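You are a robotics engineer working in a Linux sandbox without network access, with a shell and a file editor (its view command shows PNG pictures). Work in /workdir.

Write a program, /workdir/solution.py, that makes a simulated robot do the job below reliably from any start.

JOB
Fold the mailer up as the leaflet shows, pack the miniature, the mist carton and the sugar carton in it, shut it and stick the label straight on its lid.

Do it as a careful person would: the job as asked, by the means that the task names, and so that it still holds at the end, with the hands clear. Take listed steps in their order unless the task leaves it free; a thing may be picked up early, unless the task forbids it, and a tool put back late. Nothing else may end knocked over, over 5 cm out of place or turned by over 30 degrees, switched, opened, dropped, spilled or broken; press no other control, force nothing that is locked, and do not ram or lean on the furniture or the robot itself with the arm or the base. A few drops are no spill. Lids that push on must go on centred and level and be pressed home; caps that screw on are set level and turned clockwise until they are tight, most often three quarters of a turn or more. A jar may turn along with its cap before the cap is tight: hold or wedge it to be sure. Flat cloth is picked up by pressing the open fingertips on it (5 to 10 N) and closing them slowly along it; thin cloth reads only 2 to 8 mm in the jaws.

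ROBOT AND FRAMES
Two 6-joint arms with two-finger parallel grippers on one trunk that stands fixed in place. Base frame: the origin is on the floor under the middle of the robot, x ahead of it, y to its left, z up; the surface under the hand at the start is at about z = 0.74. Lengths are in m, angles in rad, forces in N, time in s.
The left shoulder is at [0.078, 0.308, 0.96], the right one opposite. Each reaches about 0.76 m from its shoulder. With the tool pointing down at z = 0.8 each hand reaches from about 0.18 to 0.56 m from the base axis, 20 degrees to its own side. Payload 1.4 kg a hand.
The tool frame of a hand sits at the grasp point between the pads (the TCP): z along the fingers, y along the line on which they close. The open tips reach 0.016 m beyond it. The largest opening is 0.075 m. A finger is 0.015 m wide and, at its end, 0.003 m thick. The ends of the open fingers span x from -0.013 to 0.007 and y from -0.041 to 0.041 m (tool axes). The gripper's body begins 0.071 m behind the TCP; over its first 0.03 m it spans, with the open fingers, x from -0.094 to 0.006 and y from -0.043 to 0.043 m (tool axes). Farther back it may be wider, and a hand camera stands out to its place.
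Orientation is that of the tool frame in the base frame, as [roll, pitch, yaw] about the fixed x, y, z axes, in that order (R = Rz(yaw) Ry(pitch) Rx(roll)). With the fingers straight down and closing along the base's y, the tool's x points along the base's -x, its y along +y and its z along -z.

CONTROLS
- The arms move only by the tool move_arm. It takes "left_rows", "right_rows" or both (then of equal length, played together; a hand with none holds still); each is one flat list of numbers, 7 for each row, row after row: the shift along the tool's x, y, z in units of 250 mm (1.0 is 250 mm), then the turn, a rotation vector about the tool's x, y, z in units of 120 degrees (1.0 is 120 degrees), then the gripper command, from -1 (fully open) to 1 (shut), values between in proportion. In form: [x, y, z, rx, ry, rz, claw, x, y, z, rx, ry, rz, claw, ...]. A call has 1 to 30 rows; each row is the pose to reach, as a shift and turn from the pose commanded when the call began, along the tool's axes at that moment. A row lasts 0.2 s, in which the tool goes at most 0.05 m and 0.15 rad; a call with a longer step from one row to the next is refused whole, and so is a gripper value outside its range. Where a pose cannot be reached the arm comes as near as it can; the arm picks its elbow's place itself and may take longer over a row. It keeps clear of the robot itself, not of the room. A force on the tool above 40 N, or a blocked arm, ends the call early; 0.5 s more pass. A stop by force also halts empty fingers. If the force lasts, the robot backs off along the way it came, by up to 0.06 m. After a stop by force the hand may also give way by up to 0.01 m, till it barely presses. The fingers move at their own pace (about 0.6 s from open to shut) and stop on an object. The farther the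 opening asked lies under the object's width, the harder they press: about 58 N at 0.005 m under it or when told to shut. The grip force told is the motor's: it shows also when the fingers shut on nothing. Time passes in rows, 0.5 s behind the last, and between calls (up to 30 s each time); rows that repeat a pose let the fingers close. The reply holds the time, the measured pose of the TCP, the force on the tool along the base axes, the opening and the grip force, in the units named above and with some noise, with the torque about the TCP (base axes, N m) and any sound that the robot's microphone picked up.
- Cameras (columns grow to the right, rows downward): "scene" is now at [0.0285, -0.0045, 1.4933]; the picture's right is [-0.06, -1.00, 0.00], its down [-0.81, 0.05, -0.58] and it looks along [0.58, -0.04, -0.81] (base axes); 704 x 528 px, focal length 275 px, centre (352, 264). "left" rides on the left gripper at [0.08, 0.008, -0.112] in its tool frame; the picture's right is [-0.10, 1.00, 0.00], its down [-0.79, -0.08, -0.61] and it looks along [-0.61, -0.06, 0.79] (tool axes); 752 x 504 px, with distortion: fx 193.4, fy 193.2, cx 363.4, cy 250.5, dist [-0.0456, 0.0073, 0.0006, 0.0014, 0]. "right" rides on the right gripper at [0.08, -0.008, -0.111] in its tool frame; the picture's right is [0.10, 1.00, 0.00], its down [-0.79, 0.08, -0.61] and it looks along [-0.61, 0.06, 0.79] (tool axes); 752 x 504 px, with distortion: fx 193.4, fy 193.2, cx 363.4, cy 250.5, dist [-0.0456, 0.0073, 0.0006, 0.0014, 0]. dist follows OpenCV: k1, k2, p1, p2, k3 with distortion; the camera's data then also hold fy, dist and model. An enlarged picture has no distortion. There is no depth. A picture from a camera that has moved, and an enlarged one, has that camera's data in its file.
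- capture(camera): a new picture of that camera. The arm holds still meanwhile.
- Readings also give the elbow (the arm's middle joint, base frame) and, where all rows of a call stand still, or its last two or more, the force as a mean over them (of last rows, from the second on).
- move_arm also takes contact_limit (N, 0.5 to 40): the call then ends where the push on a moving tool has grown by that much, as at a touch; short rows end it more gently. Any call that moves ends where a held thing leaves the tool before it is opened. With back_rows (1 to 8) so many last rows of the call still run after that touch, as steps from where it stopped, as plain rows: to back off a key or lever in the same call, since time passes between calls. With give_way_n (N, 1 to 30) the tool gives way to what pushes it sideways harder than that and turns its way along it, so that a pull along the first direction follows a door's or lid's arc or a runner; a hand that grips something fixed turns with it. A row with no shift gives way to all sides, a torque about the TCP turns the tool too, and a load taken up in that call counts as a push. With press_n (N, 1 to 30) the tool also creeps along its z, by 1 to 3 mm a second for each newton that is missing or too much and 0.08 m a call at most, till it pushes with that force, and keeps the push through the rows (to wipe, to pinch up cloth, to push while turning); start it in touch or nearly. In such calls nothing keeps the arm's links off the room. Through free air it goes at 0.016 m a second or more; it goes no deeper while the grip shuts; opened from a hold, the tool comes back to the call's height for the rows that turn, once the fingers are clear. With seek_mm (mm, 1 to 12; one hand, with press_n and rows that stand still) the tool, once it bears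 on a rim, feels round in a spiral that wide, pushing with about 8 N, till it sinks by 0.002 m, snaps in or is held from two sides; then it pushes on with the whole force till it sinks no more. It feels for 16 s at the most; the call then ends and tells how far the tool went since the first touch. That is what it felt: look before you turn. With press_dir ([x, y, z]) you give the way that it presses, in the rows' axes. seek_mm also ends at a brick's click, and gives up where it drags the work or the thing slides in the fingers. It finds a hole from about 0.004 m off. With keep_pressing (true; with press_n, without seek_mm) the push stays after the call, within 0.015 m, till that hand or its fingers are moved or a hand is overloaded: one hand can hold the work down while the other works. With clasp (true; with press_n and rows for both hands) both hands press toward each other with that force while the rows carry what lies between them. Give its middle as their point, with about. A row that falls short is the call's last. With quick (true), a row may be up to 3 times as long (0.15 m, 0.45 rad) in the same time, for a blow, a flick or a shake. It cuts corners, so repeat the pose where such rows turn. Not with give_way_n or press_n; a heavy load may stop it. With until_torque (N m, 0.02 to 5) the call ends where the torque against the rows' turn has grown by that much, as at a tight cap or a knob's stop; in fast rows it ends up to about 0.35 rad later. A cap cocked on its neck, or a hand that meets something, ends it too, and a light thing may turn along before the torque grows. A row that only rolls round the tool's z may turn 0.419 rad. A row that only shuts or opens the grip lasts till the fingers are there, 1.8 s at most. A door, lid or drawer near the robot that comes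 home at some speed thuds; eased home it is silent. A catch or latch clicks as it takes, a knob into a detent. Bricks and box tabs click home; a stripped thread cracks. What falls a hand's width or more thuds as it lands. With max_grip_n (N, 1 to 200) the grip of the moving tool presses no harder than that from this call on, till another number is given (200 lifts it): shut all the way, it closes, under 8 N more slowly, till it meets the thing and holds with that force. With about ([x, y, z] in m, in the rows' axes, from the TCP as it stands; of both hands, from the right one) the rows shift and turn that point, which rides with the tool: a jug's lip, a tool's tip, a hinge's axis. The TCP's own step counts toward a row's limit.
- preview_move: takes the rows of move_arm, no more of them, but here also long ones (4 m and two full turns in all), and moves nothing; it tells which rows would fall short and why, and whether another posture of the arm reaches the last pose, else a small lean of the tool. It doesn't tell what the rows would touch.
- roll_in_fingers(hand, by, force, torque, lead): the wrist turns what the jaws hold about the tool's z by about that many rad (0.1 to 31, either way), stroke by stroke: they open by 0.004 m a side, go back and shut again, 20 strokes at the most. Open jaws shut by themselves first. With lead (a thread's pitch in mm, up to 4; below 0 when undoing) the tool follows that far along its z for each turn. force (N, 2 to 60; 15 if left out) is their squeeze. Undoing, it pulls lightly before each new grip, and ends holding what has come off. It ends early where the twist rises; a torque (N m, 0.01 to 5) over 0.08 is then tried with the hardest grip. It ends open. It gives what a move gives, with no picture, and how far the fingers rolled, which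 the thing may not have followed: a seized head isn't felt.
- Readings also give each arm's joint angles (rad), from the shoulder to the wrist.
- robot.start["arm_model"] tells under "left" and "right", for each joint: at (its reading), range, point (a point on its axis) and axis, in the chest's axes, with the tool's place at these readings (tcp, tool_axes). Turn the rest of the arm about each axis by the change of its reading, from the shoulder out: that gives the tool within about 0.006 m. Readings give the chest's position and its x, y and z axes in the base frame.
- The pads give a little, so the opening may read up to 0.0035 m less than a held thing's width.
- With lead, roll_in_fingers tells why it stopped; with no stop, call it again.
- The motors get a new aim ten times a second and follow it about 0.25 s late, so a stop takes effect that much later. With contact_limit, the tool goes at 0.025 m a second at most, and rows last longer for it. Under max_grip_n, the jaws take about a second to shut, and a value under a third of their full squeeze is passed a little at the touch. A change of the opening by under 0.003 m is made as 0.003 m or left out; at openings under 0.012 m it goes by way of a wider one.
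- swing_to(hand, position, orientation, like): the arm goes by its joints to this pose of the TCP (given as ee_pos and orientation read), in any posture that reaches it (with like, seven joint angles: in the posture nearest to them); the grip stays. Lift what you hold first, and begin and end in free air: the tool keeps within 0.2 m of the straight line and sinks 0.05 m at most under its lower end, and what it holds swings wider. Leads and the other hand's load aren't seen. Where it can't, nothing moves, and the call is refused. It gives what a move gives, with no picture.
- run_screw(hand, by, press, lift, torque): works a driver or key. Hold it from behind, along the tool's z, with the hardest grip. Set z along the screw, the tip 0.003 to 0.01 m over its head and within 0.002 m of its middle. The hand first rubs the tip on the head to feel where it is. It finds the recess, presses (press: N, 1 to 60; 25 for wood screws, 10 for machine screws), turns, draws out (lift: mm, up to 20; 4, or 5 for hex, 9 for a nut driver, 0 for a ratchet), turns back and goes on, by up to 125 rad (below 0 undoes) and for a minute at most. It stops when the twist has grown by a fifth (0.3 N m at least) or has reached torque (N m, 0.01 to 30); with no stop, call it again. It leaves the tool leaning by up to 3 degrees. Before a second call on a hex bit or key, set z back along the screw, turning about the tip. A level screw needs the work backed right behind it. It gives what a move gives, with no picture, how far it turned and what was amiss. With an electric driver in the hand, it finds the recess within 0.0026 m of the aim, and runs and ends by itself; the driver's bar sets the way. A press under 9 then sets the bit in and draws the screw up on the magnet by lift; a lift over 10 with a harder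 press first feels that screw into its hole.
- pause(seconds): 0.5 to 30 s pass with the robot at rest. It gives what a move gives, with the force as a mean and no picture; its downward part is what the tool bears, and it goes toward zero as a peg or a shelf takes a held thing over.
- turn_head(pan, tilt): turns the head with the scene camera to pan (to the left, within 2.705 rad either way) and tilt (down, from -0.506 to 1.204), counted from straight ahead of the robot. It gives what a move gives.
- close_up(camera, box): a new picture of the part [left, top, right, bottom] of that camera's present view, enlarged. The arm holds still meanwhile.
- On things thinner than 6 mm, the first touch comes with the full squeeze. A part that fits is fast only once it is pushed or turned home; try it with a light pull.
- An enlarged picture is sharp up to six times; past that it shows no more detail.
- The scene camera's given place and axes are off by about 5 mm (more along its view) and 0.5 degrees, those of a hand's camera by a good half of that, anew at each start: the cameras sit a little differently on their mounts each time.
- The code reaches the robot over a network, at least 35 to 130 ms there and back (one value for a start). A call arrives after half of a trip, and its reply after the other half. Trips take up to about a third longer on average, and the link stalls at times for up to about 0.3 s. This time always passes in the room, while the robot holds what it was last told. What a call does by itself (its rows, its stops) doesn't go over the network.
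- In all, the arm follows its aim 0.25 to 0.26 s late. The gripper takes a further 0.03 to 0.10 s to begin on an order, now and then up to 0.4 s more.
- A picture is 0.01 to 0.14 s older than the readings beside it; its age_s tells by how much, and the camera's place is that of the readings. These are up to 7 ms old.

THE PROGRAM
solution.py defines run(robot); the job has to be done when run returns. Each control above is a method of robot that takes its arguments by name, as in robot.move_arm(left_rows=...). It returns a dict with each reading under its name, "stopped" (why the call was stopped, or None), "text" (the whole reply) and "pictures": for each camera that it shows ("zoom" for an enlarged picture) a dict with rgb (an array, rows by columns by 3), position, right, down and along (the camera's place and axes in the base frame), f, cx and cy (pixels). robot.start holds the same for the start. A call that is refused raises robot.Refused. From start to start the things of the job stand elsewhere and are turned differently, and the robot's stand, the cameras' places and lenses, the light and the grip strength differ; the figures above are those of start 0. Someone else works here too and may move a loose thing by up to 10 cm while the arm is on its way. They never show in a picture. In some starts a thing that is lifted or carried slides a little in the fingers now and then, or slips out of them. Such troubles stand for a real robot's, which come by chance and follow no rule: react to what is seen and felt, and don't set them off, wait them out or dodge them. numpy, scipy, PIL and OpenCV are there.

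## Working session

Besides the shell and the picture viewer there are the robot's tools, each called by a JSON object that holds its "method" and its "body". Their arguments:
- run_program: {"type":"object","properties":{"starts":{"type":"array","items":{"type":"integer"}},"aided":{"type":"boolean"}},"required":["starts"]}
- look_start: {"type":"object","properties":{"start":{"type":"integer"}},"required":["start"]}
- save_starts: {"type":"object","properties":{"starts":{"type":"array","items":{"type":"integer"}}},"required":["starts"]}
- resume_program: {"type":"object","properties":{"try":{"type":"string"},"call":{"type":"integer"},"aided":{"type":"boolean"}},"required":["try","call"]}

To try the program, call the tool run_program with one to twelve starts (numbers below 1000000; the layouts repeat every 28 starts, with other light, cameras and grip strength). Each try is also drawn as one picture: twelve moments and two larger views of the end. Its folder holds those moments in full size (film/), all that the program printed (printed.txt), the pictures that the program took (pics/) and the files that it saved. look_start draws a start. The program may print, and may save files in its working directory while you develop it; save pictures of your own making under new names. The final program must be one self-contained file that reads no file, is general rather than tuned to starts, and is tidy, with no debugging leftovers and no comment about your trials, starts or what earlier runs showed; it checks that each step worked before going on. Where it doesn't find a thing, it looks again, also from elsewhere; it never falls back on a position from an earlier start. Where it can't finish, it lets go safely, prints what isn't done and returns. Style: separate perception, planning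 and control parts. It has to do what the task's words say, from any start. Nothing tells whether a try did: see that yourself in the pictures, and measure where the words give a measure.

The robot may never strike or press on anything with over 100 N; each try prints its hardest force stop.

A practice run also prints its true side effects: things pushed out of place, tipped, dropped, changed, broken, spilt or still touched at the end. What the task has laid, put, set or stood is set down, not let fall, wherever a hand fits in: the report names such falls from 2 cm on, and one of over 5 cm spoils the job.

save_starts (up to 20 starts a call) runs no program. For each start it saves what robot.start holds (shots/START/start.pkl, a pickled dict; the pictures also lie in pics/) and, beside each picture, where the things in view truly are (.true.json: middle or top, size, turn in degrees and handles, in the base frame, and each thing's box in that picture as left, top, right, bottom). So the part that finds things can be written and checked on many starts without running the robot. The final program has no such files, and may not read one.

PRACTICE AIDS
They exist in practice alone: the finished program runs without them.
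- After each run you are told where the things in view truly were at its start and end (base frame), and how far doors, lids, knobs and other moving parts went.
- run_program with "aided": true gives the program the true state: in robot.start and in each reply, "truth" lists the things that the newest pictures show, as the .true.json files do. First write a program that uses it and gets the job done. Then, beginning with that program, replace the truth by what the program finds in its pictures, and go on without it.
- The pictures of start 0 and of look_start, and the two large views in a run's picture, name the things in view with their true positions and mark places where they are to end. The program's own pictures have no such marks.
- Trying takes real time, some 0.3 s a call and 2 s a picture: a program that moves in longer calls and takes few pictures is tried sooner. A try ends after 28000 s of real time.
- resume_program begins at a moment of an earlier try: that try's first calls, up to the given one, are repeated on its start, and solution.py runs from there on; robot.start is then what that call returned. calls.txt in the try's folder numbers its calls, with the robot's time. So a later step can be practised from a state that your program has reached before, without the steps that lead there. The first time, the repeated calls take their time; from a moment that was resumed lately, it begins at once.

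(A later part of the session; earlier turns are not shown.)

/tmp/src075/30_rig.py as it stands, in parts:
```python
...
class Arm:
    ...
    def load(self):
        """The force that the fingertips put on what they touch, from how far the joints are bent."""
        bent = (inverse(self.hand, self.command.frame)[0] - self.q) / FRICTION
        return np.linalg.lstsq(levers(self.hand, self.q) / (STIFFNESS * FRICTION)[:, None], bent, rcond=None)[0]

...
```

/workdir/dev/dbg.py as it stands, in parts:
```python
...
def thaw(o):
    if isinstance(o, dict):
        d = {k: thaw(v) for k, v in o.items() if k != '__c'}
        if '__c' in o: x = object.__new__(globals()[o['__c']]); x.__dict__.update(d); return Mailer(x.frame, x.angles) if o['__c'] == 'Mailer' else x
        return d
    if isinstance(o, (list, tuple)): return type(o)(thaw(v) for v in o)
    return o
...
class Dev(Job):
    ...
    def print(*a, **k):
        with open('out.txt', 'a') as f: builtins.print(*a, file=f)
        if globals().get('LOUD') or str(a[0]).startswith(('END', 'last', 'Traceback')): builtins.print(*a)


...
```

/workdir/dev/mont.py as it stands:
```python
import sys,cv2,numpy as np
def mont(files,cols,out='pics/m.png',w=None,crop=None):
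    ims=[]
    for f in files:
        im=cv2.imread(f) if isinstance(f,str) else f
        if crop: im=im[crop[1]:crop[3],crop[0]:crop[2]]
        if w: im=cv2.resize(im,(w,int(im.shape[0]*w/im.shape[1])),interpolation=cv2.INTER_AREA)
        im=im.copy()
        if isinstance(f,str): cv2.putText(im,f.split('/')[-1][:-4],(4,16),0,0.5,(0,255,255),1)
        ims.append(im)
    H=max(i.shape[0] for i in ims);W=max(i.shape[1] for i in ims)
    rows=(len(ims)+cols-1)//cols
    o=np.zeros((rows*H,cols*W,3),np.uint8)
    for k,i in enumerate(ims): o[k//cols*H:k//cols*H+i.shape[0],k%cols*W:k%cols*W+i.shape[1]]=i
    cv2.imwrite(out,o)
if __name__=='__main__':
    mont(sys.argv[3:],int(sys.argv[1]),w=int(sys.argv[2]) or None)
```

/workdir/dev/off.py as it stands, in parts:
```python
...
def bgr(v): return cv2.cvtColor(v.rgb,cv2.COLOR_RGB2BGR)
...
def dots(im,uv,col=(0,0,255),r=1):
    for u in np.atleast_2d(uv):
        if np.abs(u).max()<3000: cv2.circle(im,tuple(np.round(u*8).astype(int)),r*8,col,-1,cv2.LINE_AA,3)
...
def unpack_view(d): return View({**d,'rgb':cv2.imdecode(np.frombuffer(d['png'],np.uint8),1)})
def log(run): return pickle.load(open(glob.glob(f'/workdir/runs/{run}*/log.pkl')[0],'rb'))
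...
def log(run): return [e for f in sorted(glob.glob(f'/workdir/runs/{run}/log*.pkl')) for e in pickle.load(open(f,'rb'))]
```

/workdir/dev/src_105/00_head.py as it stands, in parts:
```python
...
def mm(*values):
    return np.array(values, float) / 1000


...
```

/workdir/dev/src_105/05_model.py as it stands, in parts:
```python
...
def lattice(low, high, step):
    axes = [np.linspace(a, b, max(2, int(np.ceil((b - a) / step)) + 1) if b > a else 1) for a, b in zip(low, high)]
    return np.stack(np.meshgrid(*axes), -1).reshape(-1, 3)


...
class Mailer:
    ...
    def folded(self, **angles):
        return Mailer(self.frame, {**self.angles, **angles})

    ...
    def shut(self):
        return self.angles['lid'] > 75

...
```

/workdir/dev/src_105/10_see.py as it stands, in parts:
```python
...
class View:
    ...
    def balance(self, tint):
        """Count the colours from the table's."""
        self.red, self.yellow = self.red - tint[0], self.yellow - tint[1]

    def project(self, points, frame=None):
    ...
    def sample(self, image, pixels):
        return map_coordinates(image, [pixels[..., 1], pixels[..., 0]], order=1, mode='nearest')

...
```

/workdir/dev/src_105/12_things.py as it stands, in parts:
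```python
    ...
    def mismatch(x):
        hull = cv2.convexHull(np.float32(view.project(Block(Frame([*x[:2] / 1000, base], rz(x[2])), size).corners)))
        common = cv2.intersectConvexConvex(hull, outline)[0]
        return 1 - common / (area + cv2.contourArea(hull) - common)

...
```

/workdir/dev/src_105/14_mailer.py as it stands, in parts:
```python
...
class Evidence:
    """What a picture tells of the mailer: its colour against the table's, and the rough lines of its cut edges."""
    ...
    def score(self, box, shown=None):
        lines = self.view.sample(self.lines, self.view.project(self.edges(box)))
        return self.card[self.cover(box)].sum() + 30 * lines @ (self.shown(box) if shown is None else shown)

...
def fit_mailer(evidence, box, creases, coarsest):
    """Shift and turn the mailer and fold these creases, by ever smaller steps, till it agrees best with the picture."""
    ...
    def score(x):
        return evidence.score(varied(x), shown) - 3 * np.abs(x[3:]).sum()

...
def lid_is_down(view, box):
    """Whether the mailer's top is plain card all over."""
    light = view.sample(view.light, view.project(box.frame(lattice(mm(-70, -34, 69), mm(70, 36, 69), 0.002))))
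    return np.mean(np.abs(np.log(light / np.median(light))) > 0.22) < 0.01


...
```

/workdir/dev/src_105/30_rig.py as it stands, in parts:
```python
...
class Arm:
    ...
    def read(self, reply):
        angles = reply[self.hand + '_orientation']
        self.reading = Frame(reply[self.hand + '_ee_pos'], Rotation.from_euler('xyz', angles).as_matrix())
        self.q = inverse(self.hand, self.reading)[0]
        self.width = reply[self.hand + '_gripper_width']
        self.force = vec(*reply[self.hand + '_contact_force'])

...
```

View /workdir/pics/m.png

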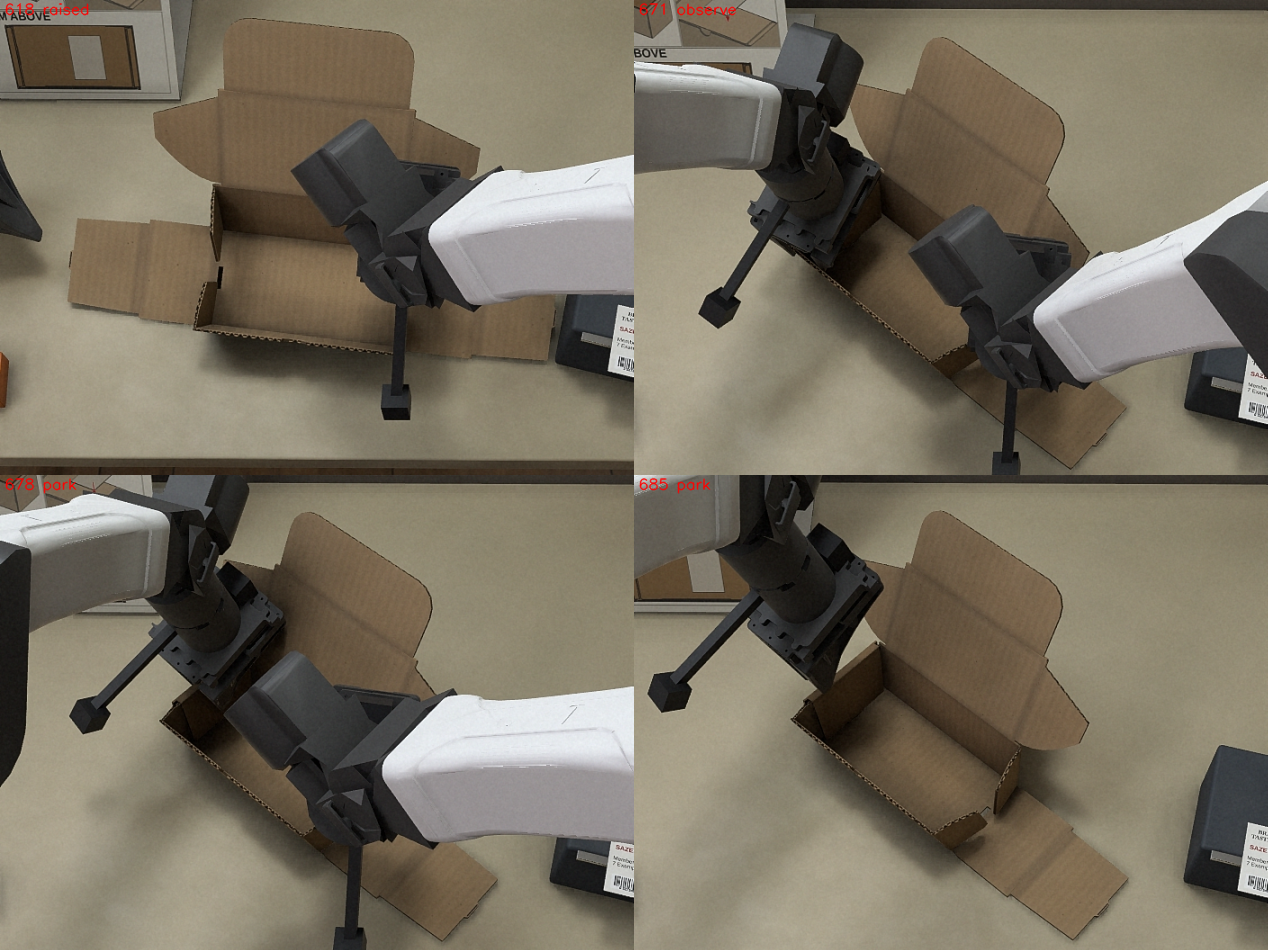

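```bash
cd /workdir && sed -n '/^== 5/,/^== 6/p' runs/109_start417/out.txt | cut -c1-200 | head -50; for s in 412 432 434 405; do echo == $s;  sed -n '/^== 5/,/^== 6/p' runs/109_start$s/out.txt | sed -n '/ inside /,$p' | cut -c1-170 | head -16; done
```

```text
== 5 the back and left walls state451 t=506
#455 take sugar carton lean 0 [-2.  0.  0.]
#483 aside sugar carton [0.53 0.46 0.74] -90
#487 take mist carton lean 30 [-4.  1.  0.]
#515 aside mist carton [0.44 0.49 0.74] -120
#531 slid 6/6 to [0.422 0.06 ] -98
 532 park |7,-1,1
 535 park |7,-1,1
 538 obs moved 6,-1,1
#554 slid 5/5 to [0.428 0.04 ] -100
#570 back -1
 579 turned R(e 2,2,0 L 0,-2,3 w2) F=93 B=51 beR=90 |1,-2,-1 t3
 587 turned R(e 1,0,6 L -1,2,-2 w2) F=90 B=82 
 595 turned R(e -0,-0,0 L 0,-1,2 w2) B=86 
 609 lid back L(e 1,-2,0 L -2,4,-5 w0) Lid=-44 Fl=-4 
 613 obs Lid=-23 
 618 raised R(e 0,-1,-0 L 0,-1,2 w2) F=87 B=60 |1,3,1 t27
 625 obs B=87 oL=10 tL=6 iL=5 
#626 back 88
 629 90 L(e -2,-0,1 L -1,0,-2 w58) oL=85 
 635 inside L(e -6,3,2 L 8,0,2 w32) feL=89 beL=89 oL=89 tL=97 iL=64 feR=85 |-3,4,-3
 638 out 15 L(e 5,13,7 L 14,-1,2 w32) R(e 10,-5,-8 L 7,-0,-19 w2) feR=82 beR=83 |-8,11,-8
 641 down L(e 5,9,5 L 15,0,-14 w32) R(e 10,-5,-8 L 7,-0,-19 w2) iL=67 |-8,11,-8
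 646 out 16 L(e 8,14,11 L 14,-1,4 w32) R(e 10,-4,-7 L 8,0,-20 w2) tL=93 |-9,13,-9
 649 down L(e 9,9,6 L 15,0,-15 w32) R(e 10,-4,-7 L 8,-0,-20 w2) tL=88 iL=77 |-9,13,-9
 652 obs iL~90 beR~97 moved -10,14,-9
 655 out 16 L(e 17,17,15 L 13,-0,-1 w32) R(e 4,-4,-8 L 9,-0,-19 w2) tL=72 iL=102 feR=73 beR=71 |-13,15,-10
 658 down L(e 17,2,-5 L 13,-1,-11 w32) R(e 4,-4,-8 L 9,-0,-19 w2) |-13,14,-10
 661 obs tL~90 iL~90 feR~86 beR~97 moved -14,15,-10
 664 out 17 L(e 28,14,17 L 12,0,0 w32) R(e -2,-4,-8 L 10,-1,-18 w2) iL=110 beR=55 oR=3 |-17,24,-16 t3
#666 heard: click
 667 down L(e 32,-3,-8 L 12,-2,-10 w32) R(e -3,-5,-8 L 10,-0,-19 w2) tL=80 iL=100 |-17,23,-15
 671 obs feR~86 beR~97 moved -15,24,-16
 678 park beR=79 
 685 park F=71 
 688 obs Lid~-26 oL~90
== 6 the right wall state688 t=770
== 412
 673 inside L(e -5,4,3 L 7,-0,2 w33) beL=89 oL=89 tL=98 iL=64 |-4,5,-4
 676 out 15 L(e 7,11,8 L 14,-1,1 w33) R(e 6,-8,-8 L 7,-1,-19 w2) tL=79 iL=90 beR=86 |-7,10,-7
 679 down L(e 10,8,4 L 14,-0,-15 w33) R(e 6,-8,-8 L 7,-1,-19 w2) iL=93 |-7,10,-7
 684 out 16 L(e 15,8,6 L 14,-1,4 w33) R(e 6,-8,-8 L 7,-0,-20 w2) tL=70 iL=110 |-8,10,-7
#686 heard: click
 687 down L(e 17,3,-5 L 15,-1,-13 w33) R(e 5,-8,-8 L 7,-1,-20 w2) tL=81 iL=100 feR=86 |-8,10,-7
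 690 obs beR~100 moved -8,11,-6
 697 park |-1,0,-2
 704 park |-4,-1,-2
 707 obs Lid~-25 oL~90 beR~100
== 6 the right wall state707 t=799
== 432
 646 inside L(e -5,8,5 L 7,-0,1 w32) beL=89 oL=89 tL=97 iL=65 feR=86 beR=89 |-3,2,-2
 649 out 15 L(e 5,14,7 L 14,-2,3 w32) R(e 8,-4,-7 L 7,-0,-20 w2) iL=68 beR=86 |-7,6,-5
 652 down L(e 9,13,6 L 14,-0,-14 w32) R(e 8,-4,-7 L 8,-0,-20 w2) tL=84 iL=83 |-7,6,-5
 657 out 16 L(e 13,15,9 L 13,-2,5 w32) R(e 8,-4,-7 L 8,0,-21 w2) tL=71 iL=103 |-8,6,-5
 660 down L(e 15,11,4 L 14,-1,-14 w32) R(e 8,-4,-7 L 8,-0,-20 w2) |-8,6,-5
 663 obs iL=106  tL~90 iL~90 moved -8,7,-5
 666 out 16 L(e 19,15,10 L 12,-1,1 w32) R(e 2,-4,-7 L 9,-1,-19 w2) iL=110 feR=79 beR=79 |-11,8,-6 t2
#668 heard: click
 669 down L(e 20,9,-1 L 13,-2,-12 w32) R(e 2,-4,-7 L 8,0,-21 w2) tL=81 iL=99 |-11,7,-5
 672 obs feR~92 beR~92 moved -11,7,-5
 679 park |2,-2,-3
 686 park |-3,-2,-3
 689 obs Lid~-24 oL~91
== 6 the right wall state689 t=789
== 434
 660 inside L(e -7,7,3 L 7,-0,1 w32) beL=89 oL=89 tL=98 iL=64 beR=94 
 663 out 15 L(e 1,13,5 L 15,-2,2 w32) R(e 6,-7,-7 L 7,-1,-19 w2) tL=86 iL=80 beR=91 |-4,1,-2
 666 down L(e 3,9,4 L 14,-0,-14 w32) R(e 6,-7,-7 L 7,-1,-19 w2) |-4,1,-2
 671 out 16 L(e 12,12,5 L 14,-2,4 w32) R(e 6,-7,-8 L 8,-1,-18 w2) tL=70 iL=110 |-5,2,-2
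#673 heard: click
 674 down L(e 15,5,-5 L 15,-1,-12 w32) R(e 5,-7,-8 L 8,-1,-19 w2) tL=81 iL=99 |-5,2,-2
 677 obs moved -7,4,-2
 684 park |1,-1,-0 t2
 691 park |-3,-2,-1
 694 obs Lid~-24 oL~92
== 6 the right wall state694 t=791
== 405
 630 inside L(e -5,7,4 L 7,-0,1 w33) beL=89 oL=89 tL=97 iL=64 beR=89 |-3,3,-3
 633 out 15 L(e 7,15,6 L 14,-2,2 w34) R(e 8,-8,-9 L 7,-2,-18 w2) tL=81 iL=88 beR=86 |-8,6,-5
 636 down L(e 10,11,5 L 14,-1,-14 w33) R(e 8,-7,-9 L 7,-1,-19 w2) |-8,6,-5
 641 out 16 L(e 16,12,4 L 13,-2,5 w34) R(e 8,-7,-9 L 8,-1,-19 w2) tL=70 iL=110 |-8,5,-5
#643 heard: click
 644 down L(e 19,5,-7 L 14,-2,-11 w33) R(e 7,-7,-9 L 8,-1,-19 w2) tL=82 iL=99 |-9,5,-5
 647 obs beR~98 moved -8,7,-4
 661 park |-4,-1,-2
 664 obs Lid~-26 oL~90
== 6 the right wall state664 t=796
```

```bash
cd /workdir; sed -n '/^def roll_side/,/^def seat_side/p' dev/src_105/40_fold.py; cat dev/clicks.py
```

```text
def roll_side(hand, holder):
    """Roll the inner wall over the ears, push its foot out and draw it down. Gives whether its tab has clicked."""
    hand.go(*(over_side(a) for a in steps(0, 150, 15)), speed=0.05)
    clicks, hand.rig.brace = hand.clicks, holder.name
    hand.go(inside_side(25, 6, -2), speed=0.03)
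    hand.job.note('inside', hand)
    if np.linalg.norm(hand.lag) > 0.028:
        raise Trouble('the side has got away from the fingers')
    hand.job.box = hand.job.box.folded(**{panel + hand.side: 90 for panel in ('outer', 'top', 'inner')})
    for force in (15, 16, 16, 17, 17, 18):
        hand.go(inside_side(25, force, 10 - force), speed=0.03)
        hand.job.note(f'out {force}', hand, holder)
        hand.go(inside_side(22, force, force - 4), speed=0.03)
        hand.job.note('down', hand, holder)
        hand.go(inside_side(22, 3), speed=0.03)
        if hand.clicks > clicks:
            break
    hand.go(inside_side(22, 0), speed=0.03)
    hand.rig.brace = None
    return hand.clicks > clicks


def leave_side(hand):
    hand.go(astride_side(20, 36, y=-10), speed=0.06)
    hand.go(astride_side(20, 90, y=-25))
    hand.park()


def seat_side(hand):
exec(open('/workdir/dev/off.py').read())
for run in sys.argv[1:]:
    L=log(run); txt=open(f'/workdir/runs/{run}/out.txt').read(); cl=[int(x) for x in re.findall(r'#(\d+) heard: .{0,12}click',txt)]
    for st,s,h in ((5,'L','left'),(6,'R','right')):
        out=''; last=0
        for e in L:
            if e['step']==st and (e['tag']==150 or str(e['tag']).startswith(('out','down'))):
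                b=thaw(e['true']); a=thaw(e['arms'])[h]; sg=-1 if s=='L' else 1
                tip=min((b.frame.inverse()(a.tool(vec(0,k*(a.width/2+.0015),TIP)))*1000*vec(sg,1,1) for k in (1,-1)),key=lambda p:p[0])
                tab=b.frame.inverse()(b.place('inner'+s)(mm(sg*234,0,1.5)))*1000
                out+=f" {'*' if any(last<c<=e['n'] for c in cl) and last else ''}{str(e['tag'])[:1]}[{b.angles['top'+s]:.0f},{b.angles['inner'+s]:.0f} f{tip[0]:.0f},{tip[1]:.0f},{tip[2]:.0f} t{abs(tab[0]):.1f},{tab[2]:.1f}]"; last=e['n']
        if out: print(run[4:],s,out)
```

```bash
cd /workdir && for r in runs/109_start* runs/098_start*; do echo -n "${r#runs/} "; for h in L R; do grep -a -E "^ *[0-9]+ out 15 $h" $r/out.txt | head -1 | sed -E 's/^ *[0-9]+ out 15 //; s/ w[0-9]+\)/)/g; s/ (t|i|w|fe|be|o)[LR]=[0-9]+//g; s/\) [LR]\(e [^)]*\)/)/' | tr '\n' ' '; echo -n " n=$(grep -a -c -E "^ *[0-9]+ out 1. $h" $r/out.txt)   "; done; echo; done
```

```text
109_start154 L(e 1,14,7 L 15,-2,3) |-6,4,-3  n=2   R(e 0,-2,2 L 16,1,3) |6,-0,-0  n=6   
109_start312 L(e 6,9,5 L 14,-1,2) |-5,5,-5  n=2   R(e -2,-5,2 L 16,3,2) |3,1,-1  n=2   
109_start405 L(e 7,15,6 L 14,-2,2) |-8,6,-5  n=2   R(e 2,-3,2 L 15,2,3) |6,-1,-1  n=2   
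109_start409 L(e 2,14,9 L 14,-2,2) |-7,8,-5  n=3   R(e 3,-3,4 L 15,1,2) |10,-1,-1  n=2   
109_start412 L(e 7,11,8 L 14,-1,1) |-7,10,-7  n=2   R(e 4,-2,3 L 15,2,1) |9,2,-1  n=2   
109_start417 L(e 5,13,7 L 14,-1,2) |-8,11,-8  n=4    n=0   
109_start428 L(e 5,16,9 L 14,-2,1) |-5,5,-3  n=2   R(e 1,-3,3 L 15,2,2) |7,2,-1  n=2   
109_start429 L(e 7,12,7 L 14,-1,2) |-6,3,-3  n=6   R(e 1,-4,4 L 15,2,2) |7,-0,-1  n=2   
109_start430 L(e 2,10,5 L 15,-1,3) |-5,5,-4  n=2   R(e -1,-3,2 L 16,2,3) |6,2,-1  n=2   
109_start432 L(e 5,14,7 L 14,-2,3) |-7,6,-5  n=3   R(e 8,-3,3 L 14,1,2) |7,-1,-1  n=1   
109_start434 L(e 1,13,5 L 15,-2,2) |-4,1,-2  n=2   R(e -2,-3,2 L 16,2,2) |5,0,-1  n=2   
109_start435 L(e 6,10,7 L 14,-1,1) |-2,-1,-2  n=1   R(e 1,-1,4 L 15,1,2) |7,2,0  n=2   
098_start288 L(e 11,13,8 L 13,-2,1) |-3,-0,-1  n=1   R(e 2,-3,2 L 15,2,2) |8,3,-1  n=2   
098_start291 L(e -0,12,7 L 15,-1,2) |-4,7,-4  n=3   R(e 1,-2,3 L 15,1,3) |9,1,-1  n=2   
098_start297 L(e 2,13,7 L 14,-2,2) |-5,3,-2  n=2   R(e -1,-2,2 L 16,1,4) |5,0,-1  n=2   
098_start308 L(e 3,11,6 L 14,-1,2) |-4,5,-3  n=2   R(e 0,-1,3 L 15,2,2) |7,2,-1  n=2   
098_start309 L(e 2,14,6 L 15,-2,3) |-7,4,-5  n=2   R(e 3,-3,3 L 15,2,2) |9,1,-0  n=2   
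098_start312 L(e 7,10,7 L 13,-1,1) |-3,3,-3  n=6   R(e -0,-5,3 L 16,3,1) |5,1,-1  n=2   
098_start313 L(e 3,15,7 L 14,-2,3) |-6,7,-5  n=2   R(e -0,-2,3 L 16,1,4) |5,-2,-1  n=2   
098_start314 L(e 3,14,8 L 14,-1,1) |-7,4,-4  n=2   R(e 2,-4,5 L 15,1,3) |6,-1,-1  n=2   
098_start316 L(e 5,13,8 L 14,-2,1) |-4,5,-3  n=2   R(e 3,-2,2 L 15,2,1) |9,3,-1  n=2   
098_start322 L(e 5,12,6 L 14,-2,2) |-3,2,-2  n=2   R(e -2,-3,1 L 16,2,2) |6,1,-1  n=2   
098_start325 L(e 5,12,6 L 14,-2,2) |-7,4,-4  n=2   R(e 2,-4,3 L 15,2,2) |8,-1,-1  n=2   
098_start326 L(e 0,14,5 L 14,-2,2) |-6,3,-4  n=2   R(e 0,-3,4 L 15,2,2) |7,2,-1  n=2   
```

```bash
cd /workdir && cat dev/off.py | head -50 && cat dev/ed.py && sed -n 1,75p src/05_model.py
```

```text
import sys,os,glob,json,time
for f in sorted(glob.glob('/workdir/src/*.py'))+['/workdir/dev/dbg.py']: exec(compile(open(f).read(),f,'exec'))
sys.path.insert(0,'/workdir/dev')
from mont import mont
def lastrun(): return sorted(glob.glob('/workdir/runs/*'))[-1]
def bgr(v): return cv2.cvtColor(v.rgb,cv2.COLOR_RGB2BGR)
def loadview(png):
    j=json.load(open(png[:-4]+'.json')); j['rgb']=cv2.cvtColor(cv2.imread(png),cv2.COLOR_BGR2RGB); return View(j)
def truth(i):
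    T={}
    for c in ['scene','right','left']:
        for t in json.load(open(f'/workdir/shots/{i}/pics/000_{c}.true.json'))['things']: T[t['name']]=t
    return T
def dots(im,uv,col=(0,0,255),r=1):
    for u in np.atleast_2d(uv):
        if np.abs(u).max()<3000: cv2.circle(im,tuple(np.round(u*8).astype(int)),r*8,col,-1,cv2.LINE_AA,3)
def survey(s):
    D=pickle.load(open(f'/workdir/runs/062_start{s}/survey.pkl','rb')); D['v']={k:View(p) for k,p in D['pics'].items()}
    E=Frame(*D['eye'])
    for k,v in D['v'].items():
        if v.dist is None: v.frame=E@v.frame
    D['B']=Frame(*D['blank']); return D
SV=(0,4,6,11,13,15,16)
def unpack_view(d): return View({**d,'rgb':cv2.imdecode(np.frombuffer(d['png'],np.uint8),1)})
def log(run): return pickle.load(open(glob.glob(f'/workdir/runs/{run}*/log.pkl')[0],'rb'))
class Still:
    Refused=Exception
    def __init__(s,start): s.start=start
def job(run,n):
    st=pickle.load(open(glob.glob(f'/workdir/runs/{run}/state{n}.pkl')[0],'rb')); j=Dev(Still(st['reply']))
    j.rig.__dict__.update(thaw(st['rig'])); j.__dict__.update(thaw(st['job'])); j.hands=[Hand(j,h) for h in HANDS]; j.L,j.R=j.hands; return j
def log(run): return [e for f in sorted(glob.glob(f'/workdir/runs/{run}/log*.pkl')) for e in pickle.load(open(f,'rb'))]
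def sub(f, a, b):
    f = '/workdir/src/' + f + '.py' if '/' not in f else f
    s = open(f).read(); assert s.count(a) == 1, (f, a, s.count(a)); open(f, 'w').write(s.replace(a, b))
def between(f, a, b, new):
    f = '/workdir/src/' + f + '.py' if '/' not in f else f
    s = open(f).read(); i = s.index(a); k = s.index(b, i) if b else len(s); open(f, 'w').write(s[:i] + new + s[k:])


# ----------------------------------------------------------------------------------------------
# The mailer and the hands as shapes
# ----------------------------------------------------------------------------------------------

def mirrored(half):
    return half + [(-x, y) for x, y in half[::-1]]


def panel_table():
    """Each panel's parent, a point of its crease, the way it runs from there, and its outline (mm, lying flat)."""
    table = {
        'floor': (None, (0, 0), (0, 1), mirrored([(93.3, -46.5), (93.3, 46.5)])),
        'front': ('floor', (0, -46.5), (0, -1),
                  mirrored([(3, -102.3), (9, -106.5), (11, -113), (90.5, -113), (90.5, -46.5)])),
        'back': ('floor', (0, 46.5), (0, 1), mirrored([(90.5, 46.5), (90.5, 113.5)])),
        'lid': ('back', (0, 113.5), (0, 1), mirrored([(82.7, 113.5), (82.7, 203.4)])),
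        'flap': ('lid', (0, 203.4), (0, 1), mirrored([(78, 203.4), (78, 241), (76, 250), (71, 258), (63, 263), (54, 265)]))}
    ear = [(90, 50), (128, 50), (132, 54), (132, 95.3), (107, 110.5), (90, 111.5)]
    for side, s in (('L', -1), ('R', 1)):
        for name, parent, crease, outline in (
                ('front ear', 'front', 90, [(x, -y) for x, y in ear[::-1]]),
                ('back ear', 'back', 90, ear),
                ('outer', 'floor', 93.3, [(93.3, -48), (160.4, -48), (160.4, 48), (93.3, 48)]),
                ('top', 'outer' + side, 160.4, [(160.4, -44.3), (167.3, -44.2), (167.3, 44.2), (160.4, 44.3)]),
                ('inner', 'top' + side, 167.3, [(167.3, -44.2), (231.5, -41), (231.5, 41), (167.3, 44.2)]),
                ('wing', 'lid', 82.4, [(82.4, 116), (92, 117), (102, 120.3), (112, 126), (122, 133.8), (131, 142.5),
                                       (139.7, 153.5), (139.7, 176.5), (82.4, 196.5)])):
            table[name + side] = (parent, (s * crease, 0), (s, 0), [(s * x, y) for x, y in outline[::s]])
    return {name: (parent, mm(*crease, 1.5), vec(*way, 0), np.array([(x, y, 1.5) for x, y in outline]) / 1000)
            for name, (parent, crease, way, outline) in table.items()}


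def lattice(low, high, step):
    axes = [np.linspace(a, b, max(2, int(np.ceil((b - a) / step)) + 1) if b > a else 1) for a, b in zip(low, high)]
    return np.stack(np.meshgrid(*axes), -1).reshape(-1, 3)


def filled(polygon, step):
    """Points all over a level polygon."""
    border = np.float32(1000 * polygon[:, :2])
    inside = [p for p in lattice(polygon.min(0), polygon.max(0), step)
              if cv2.pointPolygonTest(border, (1000 * p[0], 1000 * p[1]), True) > -0.1]
    return np.vstack([polygon, inside])


PANELS = panel_table()
PANEL_POINTS = {name: filled(panel[3], 0.009) for name, panel in PANELS.items()}


class Mailer:
    """The floor's frame on the table and how far each crease is folded (degrees)."""

    def __init__(self, frame, angles=None):
        self.frame, self.angles = frame, {**dict.fromkeys(list(PANELS)[1:], 0.), **(angles or {})}
        self.places = {'floor': frame}

    def folded(self, **angles):
        return Mailer(self.frame, {**self.angles, **angles})

    @property
    def shut(self):
        return self.angles['lid'] > 75

    @property
    def stands_open(self):
        return self.angles['innerL'] > 60 and not self.shut

    @property
    def loose(self):
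        """The creases that nothing holds at a known angle."""
        if self.angles['innerL'] > 60:
            return [] if self.shut else ['lid'] + [name for name in ('flap', 'wingL', 'wingR') if self.angles[name] > 20]
        return [name for name, angle in self.angles.items() if max(angle, self.angles.get(PANELS[name][0], 0)) > 20]
```

```bash
cd /workdir && cat > /tmp/shut.py <<'EOF'
exec(open('/workdir/dev/off.py').read())
data=[]
for r in sorted(glob.glob('/workdir/runs/*')):
    run=os.path.basename(r)
    if int(run[:3])<76 or not os.path.exists(r+'/out.txt'): continue
    fs=sorted(glob.glob(r+'/log*.pkl'))
    if not fs: continue
    L=[e for f in fs[-2:] for e in pickle.load(open(f,'rb')) if e['step']==13]
    sts=sorted(glob.glob(r+'/state*.pkl'))
    if not L: continue
    tb=pickle.load(open(sts[-1],'rb'))['job']['table']
    for i,e in enumerate(L):
        if e['tag']=='observe' and e['prior']['angles']['lid']>75:
            data.append((run,e,tb))
pickle.dump(data,open('/tmp/shut.pkl','wb')); print(len(data))
EOF
time python3 /tmp/shut.py
```

```text
67
real	0m10.543s
user	0m2.241s
sys	0m2.129s
```

```bash
cd /workdir && cat > /tmp/shut2.py <<'EOF'
exec(open('/workdir/dev/off.py').read())
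data=pickle.load(open('/tmp/shut.pkl','rb'))
for run,e,tb in data:
    v=unpack_view(e['view']); v.balance(e['tint']); arms=[p for a in thaw(e['arms']).values() for p in a.parts]
    E=Evidence(v,thaw(tb),arms); seen=thaw(e['seen']); t=e['true']['angles'] if e['true'] else {}
    H=[(90,90),(80,98),(68,105),(60,60),(40,65)]
    fits=[fit_mailer(E,seen.folded(lid=a,flap=b),[],16) for a,b in H]; sc=[E.score(f) for f in fits]
    pts=seen.frame(lattice(mm(-70,-46.5,68),mm(70,-46.5,68),0.002))
    ln=max(np.mean(v.sample(E.lines,v.project(pts+seen.frame.R@mm(0,d,0)))) for d in range(-6,7))
    print(run[:3],run[9:],'true %.0f,%.0f'%(t.get('lid',-1),t.get('flap',-1)),int(lid_is_down(v,seen)),'line %.2f'%ln,' '.join('%5.0f'%(s-sc[0]) for s in sc[1:]),'mis %.3f'%E.mismatch(seen))
EOF
time python3 /tmp/shut2.py > /tmp/o.txt; sort -k7 -n /tmp/o.txt | head -16; echo; sort -k8 -n -r /tmp/o.txt | head -12
```

```text
080 74 true 19,67 0 line 0.27    17    44  -128   329 mis 0.202
098 326 true 18,65 0 line 0.28    -1    26  -312   129 mis 0.240
087 174 true 20,65 0 line 0.32    22    19  -235   213 mis 0.160
087 174 true 21,68 0 line 0.32    58   117  -136   415 mis 0.153
080 10 true 92,88 1 line 0.38    34   191  -299   267 mis 0.029
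098 322 true 92,88 1 line 0.38    37   176  -803  -410 mis 0.029
076 10 true 92,88 1 line 0.39    29   225  -155   396 mis 0.030
098 313 true 92,88 1 line 0.40    40   224  -280   379 mis 0.026
083 153 true 92,88 1 line 0.42     9   123  -514  -112 mis 0.023
109 412 true 92,88 1 line 0.42    31   192  -775   232 mis 0.036
080 9 true 92,88 1 line 0.43    43   182  -509   -78 mis 0.035
087 156 true 92,88 1 line 0.43    40   202  -407   163 mis 0.024
087 173 true 92,88 1 line 0.43    32   199  -407    12 mis 0.030
098 314 true 92,88 1 line 0.43    53   237  -264   372 mis 0.029
083 146 true 92,88 1 line 0.44    50   205  -426   130 mis 0.024
098 308 true 92,88 1 line 0.44    38   220  -314   396 mis 0.024

109 154 true 81,97 1 line 1.04   132   263 -1668   380 mis 0.031
087 174 true 92,88 1 line 0.46    84   217  -689  -348 mis 0.028
080 58 true 92,88 1 line 0.69    77    64  -881   -42 mis 0.066
109 434 true 92,88 1 line 0.51    70   262  -578   221 mis 0.032
080 62 true 92,88 1 line 0.59    63   161  -837  -535 mis 0.050
076 34 true 92,88 1 line 0.47    63   215  -514    86 mis 0.027
087 174 true 21,68 0 line 0.32    58   117  -136   415 mis 0.153
076 2 true 92,88 1 line 0.62    58   231  -668   304 mis 0.034
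087 17 true 92,88 1 line 0.69    57   249  -712   341 mis 0.040
083 145 true 92,88 1 line 0.45    54   201  -389    94 mis 0.026
098 314 true 92,88 1 line 0.43    53   237  -264   372 mis 0.029
076 33 true 92,88 1 line 0.60    52   273  -599   367 mis 0.025
real	0m26.425s
user	0m25.815s
sys	0m0.128s
```

```bash
cd /workdir && grep -E "109 (312|154)" /tmp/o.txt; cat > /tmp/shut3.py <<'EOF'
exec(open('/workdir/dev/off.py').read())
data=pickle.load(open('/tmp/shut.pkl','rb')); ims=[]
want=['109_start312','109_start154','080_start10','098_start322','109_start412','080_start58','087_start17','076_start2']
for w in want:
    run,e,tb=[d for d in data if d[0]==w][-1]
    v=unpack_view(e['view']); seen=thaw(e['seen']); im=bgr(v)
    c=v.project(seen.frame(mm(0,-10,50))).astype(int); im=cv2.resize(im,None,fx=1.2,fy=1.2,interpolation=cv2.INTER_CUBIC)
    dots(im,1.2*v.project(seen.frame(np.array([mm(x,y,z) for x in (-90,90) for y,z in ((-46.5,68),(46.5,68),(-46.5,0))]))),(0,255,0),2)
    c=(1.2*c).astype(int); ims.append(im[c[1]-130:c[1]+130,c[0]-190:c[0]+190])
cv2.imwrite('/workdir/pics/m.png',np.vstack([np.hstack(ims[:4]),np.hstack(ims[4:])]))
EOF
python3 /tmp/shut3.py
```

```text
109 154 true 81,97 1 line 1.04   132   263 -1668   380 mis 0.031Traceback (most recent call last):
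  File "/tmp/shut3.py", line 5, in <module>
    run,e,tb=[d for d in data if d[0]==w][-1]
             ~~~~~~~~~~~~~~~~~~~~~~~~~~~~^^^^
IndexError: list index out of range
```

View /workdir/pics/m.png

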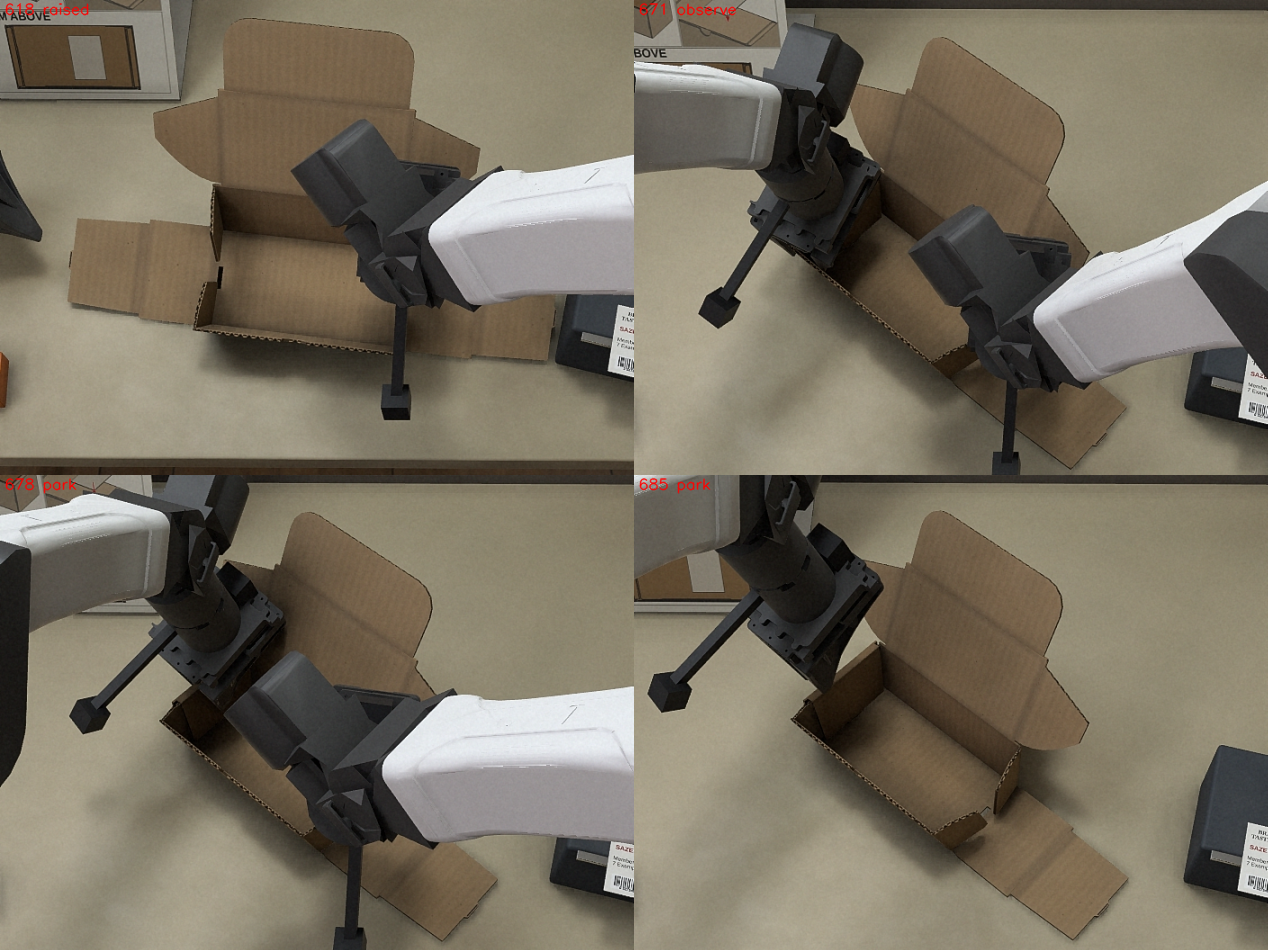

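```bash
cd /workdir && ls runs/109_start312/*.pkl | grep log; sed -i 's/fs\[-2:\]/fs[-3:]/' /tmp/shut.py; python3 - <<'EOF'
exec(open('/workdir/dev/off.py').read())
L=log('109_start312')
for e in L:
    if 950<e['n']<1000: print(e['n'],e['tag'],e['step'],e['prior']['angles']['lid'])
EOF
python3 /tmp/shut.py && python3 /tmp/shut3.py
```

```text
runs/109_start312/log0000.pkl
runs/109_start312/log0050.pkl
runs/109_start312/log0100.pkl
runs/109_start312/log0150.pkl
runs/109_start312/log0200.pkl
954 tucked 13 -19.0
957 astride 13 -19.0
960 67 13 -19.0
975 home 13 -19.0
978 park 13 90
981 park 13 90
984 observe 13 90
68
```

View /workdir/pics/m.png

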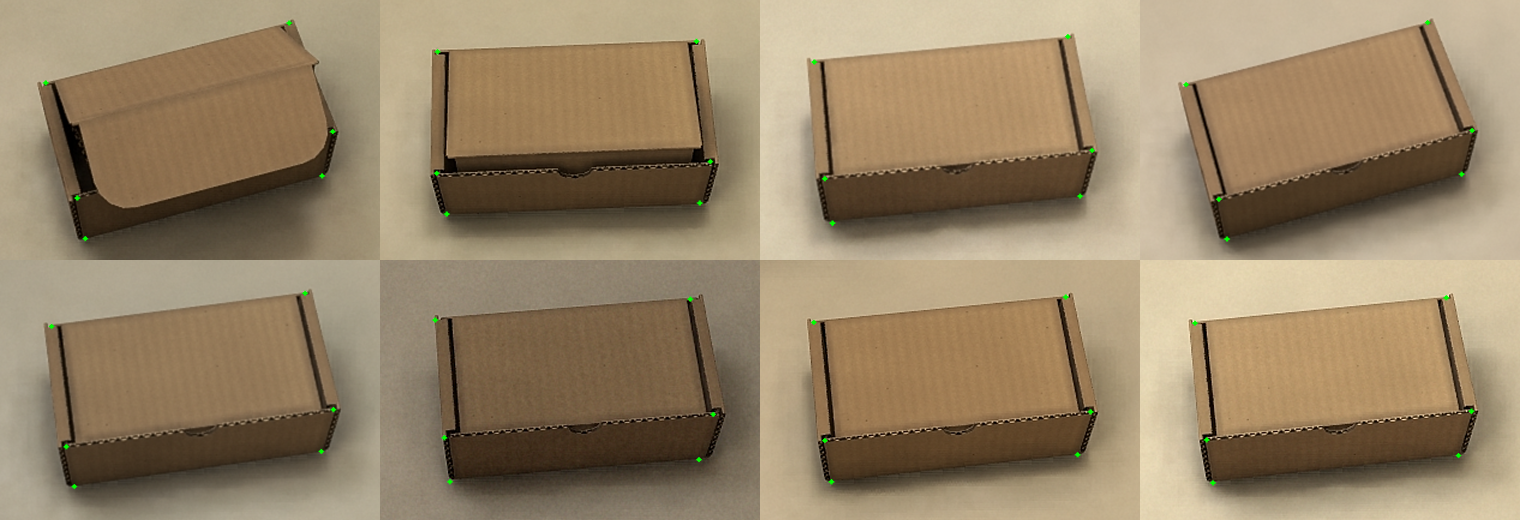

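```bash
cd /workdir && python3 /tmp/shut2.py > /tmp/o.txt; grep -E "109 (312|154)" /tmp/o.txt; sed -n '/^== 14/,$p' runs/109_start312/out.txt | cut -c1-150 | head -40;  sed -n '/^def take_label/,$p' src/42_cartons.py
```

```text
109 154 true 81,97 1 line 1.04   132   263 -1668   380 mis 0.031
109 312 true 64,60 1 line 0.00    30    36   -61  -294 mis 0.029
== 14 the label state984 t=1032
 1005 obs Lid=50 Fl=65 |-1,3,0 Lid~90 Fl~90 wR~90
#1006 held label (array([-0.0008,  0.0051,  0.    ]), np.float64(0.864244668515269))
 1025 park Lid=85 Fl=58 |0,4,0
 1038 park Lid=52 |16,-38,11
 1042 obs |-2,3,-0 moved 18,-41,11
#1042 label None
== 14 the label state1042 t=1102
 1045 obs Lid=65 |-0,11,4 Lid~90 Fl~90 moved 8,-16,0 MIS 0.08
 1048 obs |1,11,7 Lid~90 Fl~90 moved 7,-12,0 MIS 0.09
 1051 SEARCH
 1053 SEARCH
 1055 obs |0,11,8 Lid~90 Fl~90 moved 7,-7,3 MIS 0.11
making room: the mailer does not stay in its place
 1062 obs Lid=52 |-7,7,5 Lid~90 Fl~90 moved 6,5,4 MIS 0.09
 1063 park |-7,7,5
 1066 obs |-6,7,5 Fl~90 MIS 0.10
making room: the hands cannot get at the mailer to move it
 1069 obs |-6,7,5 Fl~90 MIS 0.10
 1070 obs |-6,7,5 Fl~90 MIS 0.10
making room: the hands cannot get at the mailer to move it
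 1073 obs |-6,7,5 Fl~90 MIS 0.10
 1074 obs |-6,7,5 Fl~90 MIS 0.10
making room: the hands cannot get at the mailer to move it
 1077 obs |-6,7,5 Fl~90 MIS 0.10
 1078 obs |-6,7,5 Fl~90 MIS 0.10
making room: the hands cannot get at the mailer to move it
 1081 obs |-6,7,5 Fl~90 MIS 0.10
 1082 obs |-6,7,5 Fl~90 MIS 0.10
making room: the hands cannot get at the mailer to move it
 1085 obs |-6,7,5 Fl~90 MIS 0.10
 1086 obs |-6,7,5 Fl~90 MIS 0.10
making room: the hands cannot get at the mailer to move it
 1089 obs |-6,7,5 Fl~90 MIS 0.10
 1090 obs |-6,7,5 Fl~90 MIS 0.10
making room: the hands cannot get at the mailer to move it
 1093 obs |-6,7,5 Fl~90 MIS 0.10
 1094 obs |-6,7,5 Fl~90 MIS 0.10
making room: the hands cannot get at the mailer to move it
 1097 obs |-6,7,5 Fl~90 MIS 0.10
def take_label(job):
    if not job.seek_label():
        raise Trouble('the label is not in sight')
    job.table.feeder = feeder_under(job.label)
    hand, stroke = job.hands[1].within(job.label), label_stroke(job.tilt, job.skew)
    hand.reach(stroke[0].shifted(0.025 * UP))
    hand.go(*stroke[:2], speed=0.1)
    hand.settle()
    hand.go(*stroke[2:4], speed=0.03)
    for _ in range(3):
        hand.go(*stroke[4:6], speed=0.03, max_grip_n=200)
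        hand.go(*[stroke[6]] * 3, max_grip_n=7)
        if hand.arm.width < LABEL_FLAT:
            break
    hand.go(*stroke[7:], speed=0.03)


def lay_label(hand, helper):
    """Touch the lid with the label's far end, lay it down from there, hold it with the other hand and press it all over."""
    def laying(angle, width=0., back=0.):
        return at_label(36 - LABEL_OUT * cos(angle) - back, 69.5 + LABEL_OUT * sin(angle), 62, width, hand.job.skew).carried(straighten)

    straighten = Frame()
    hand.hover(laying(28).shifted(0.03 * UP))
    offset = hand.job.label_offset(Frame(mm(0, 36, 99.5), rx(-28)) @ Frame(mm(0, -33, 0)))
    if offset and (abs(offset.yaw - LABEL_TWIST) > 2 or abs(offset.p[0]) > 0.008):
        straighten = Frame(offset.p * (1, 0, 0), rz(offset.yaw - LABEL_TWIST)).inverse()
    hand.go(laying(28).shifted(0.012 * UP), speed=0.05)
    hand.settle()
    hand.go(*map(laying, (28, 20, 12, 7)), speed=0.03)
    hand.job.held.clear()
    helper.reach(on_shut_lid(60, 22, 40))
    helper.go(on_shut_lid(0, 14, 15))
    helper.go(on_shut_lid(0, 13), on_shut_lid(0, 13, 0, 5), speed=0.04)
    hand.go(laying(7, 10), laying(6, 10, 25), speed=0.03)
    hand.go(laying(6, 10, 25).shifted(mm(60, 0, 50)))
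    hand.park()
    dab = (14, 0), (5, 0), (0, 0), (0, 4), (0, 4), (4, 0), (14, 0)
    helper.go(*(on_shut_lid(x, y, *touch) for y, x in product((20, -2, -24), (0, 15, -15)) for touch in dab), speed=0.06)
    helper.lift_off()
```

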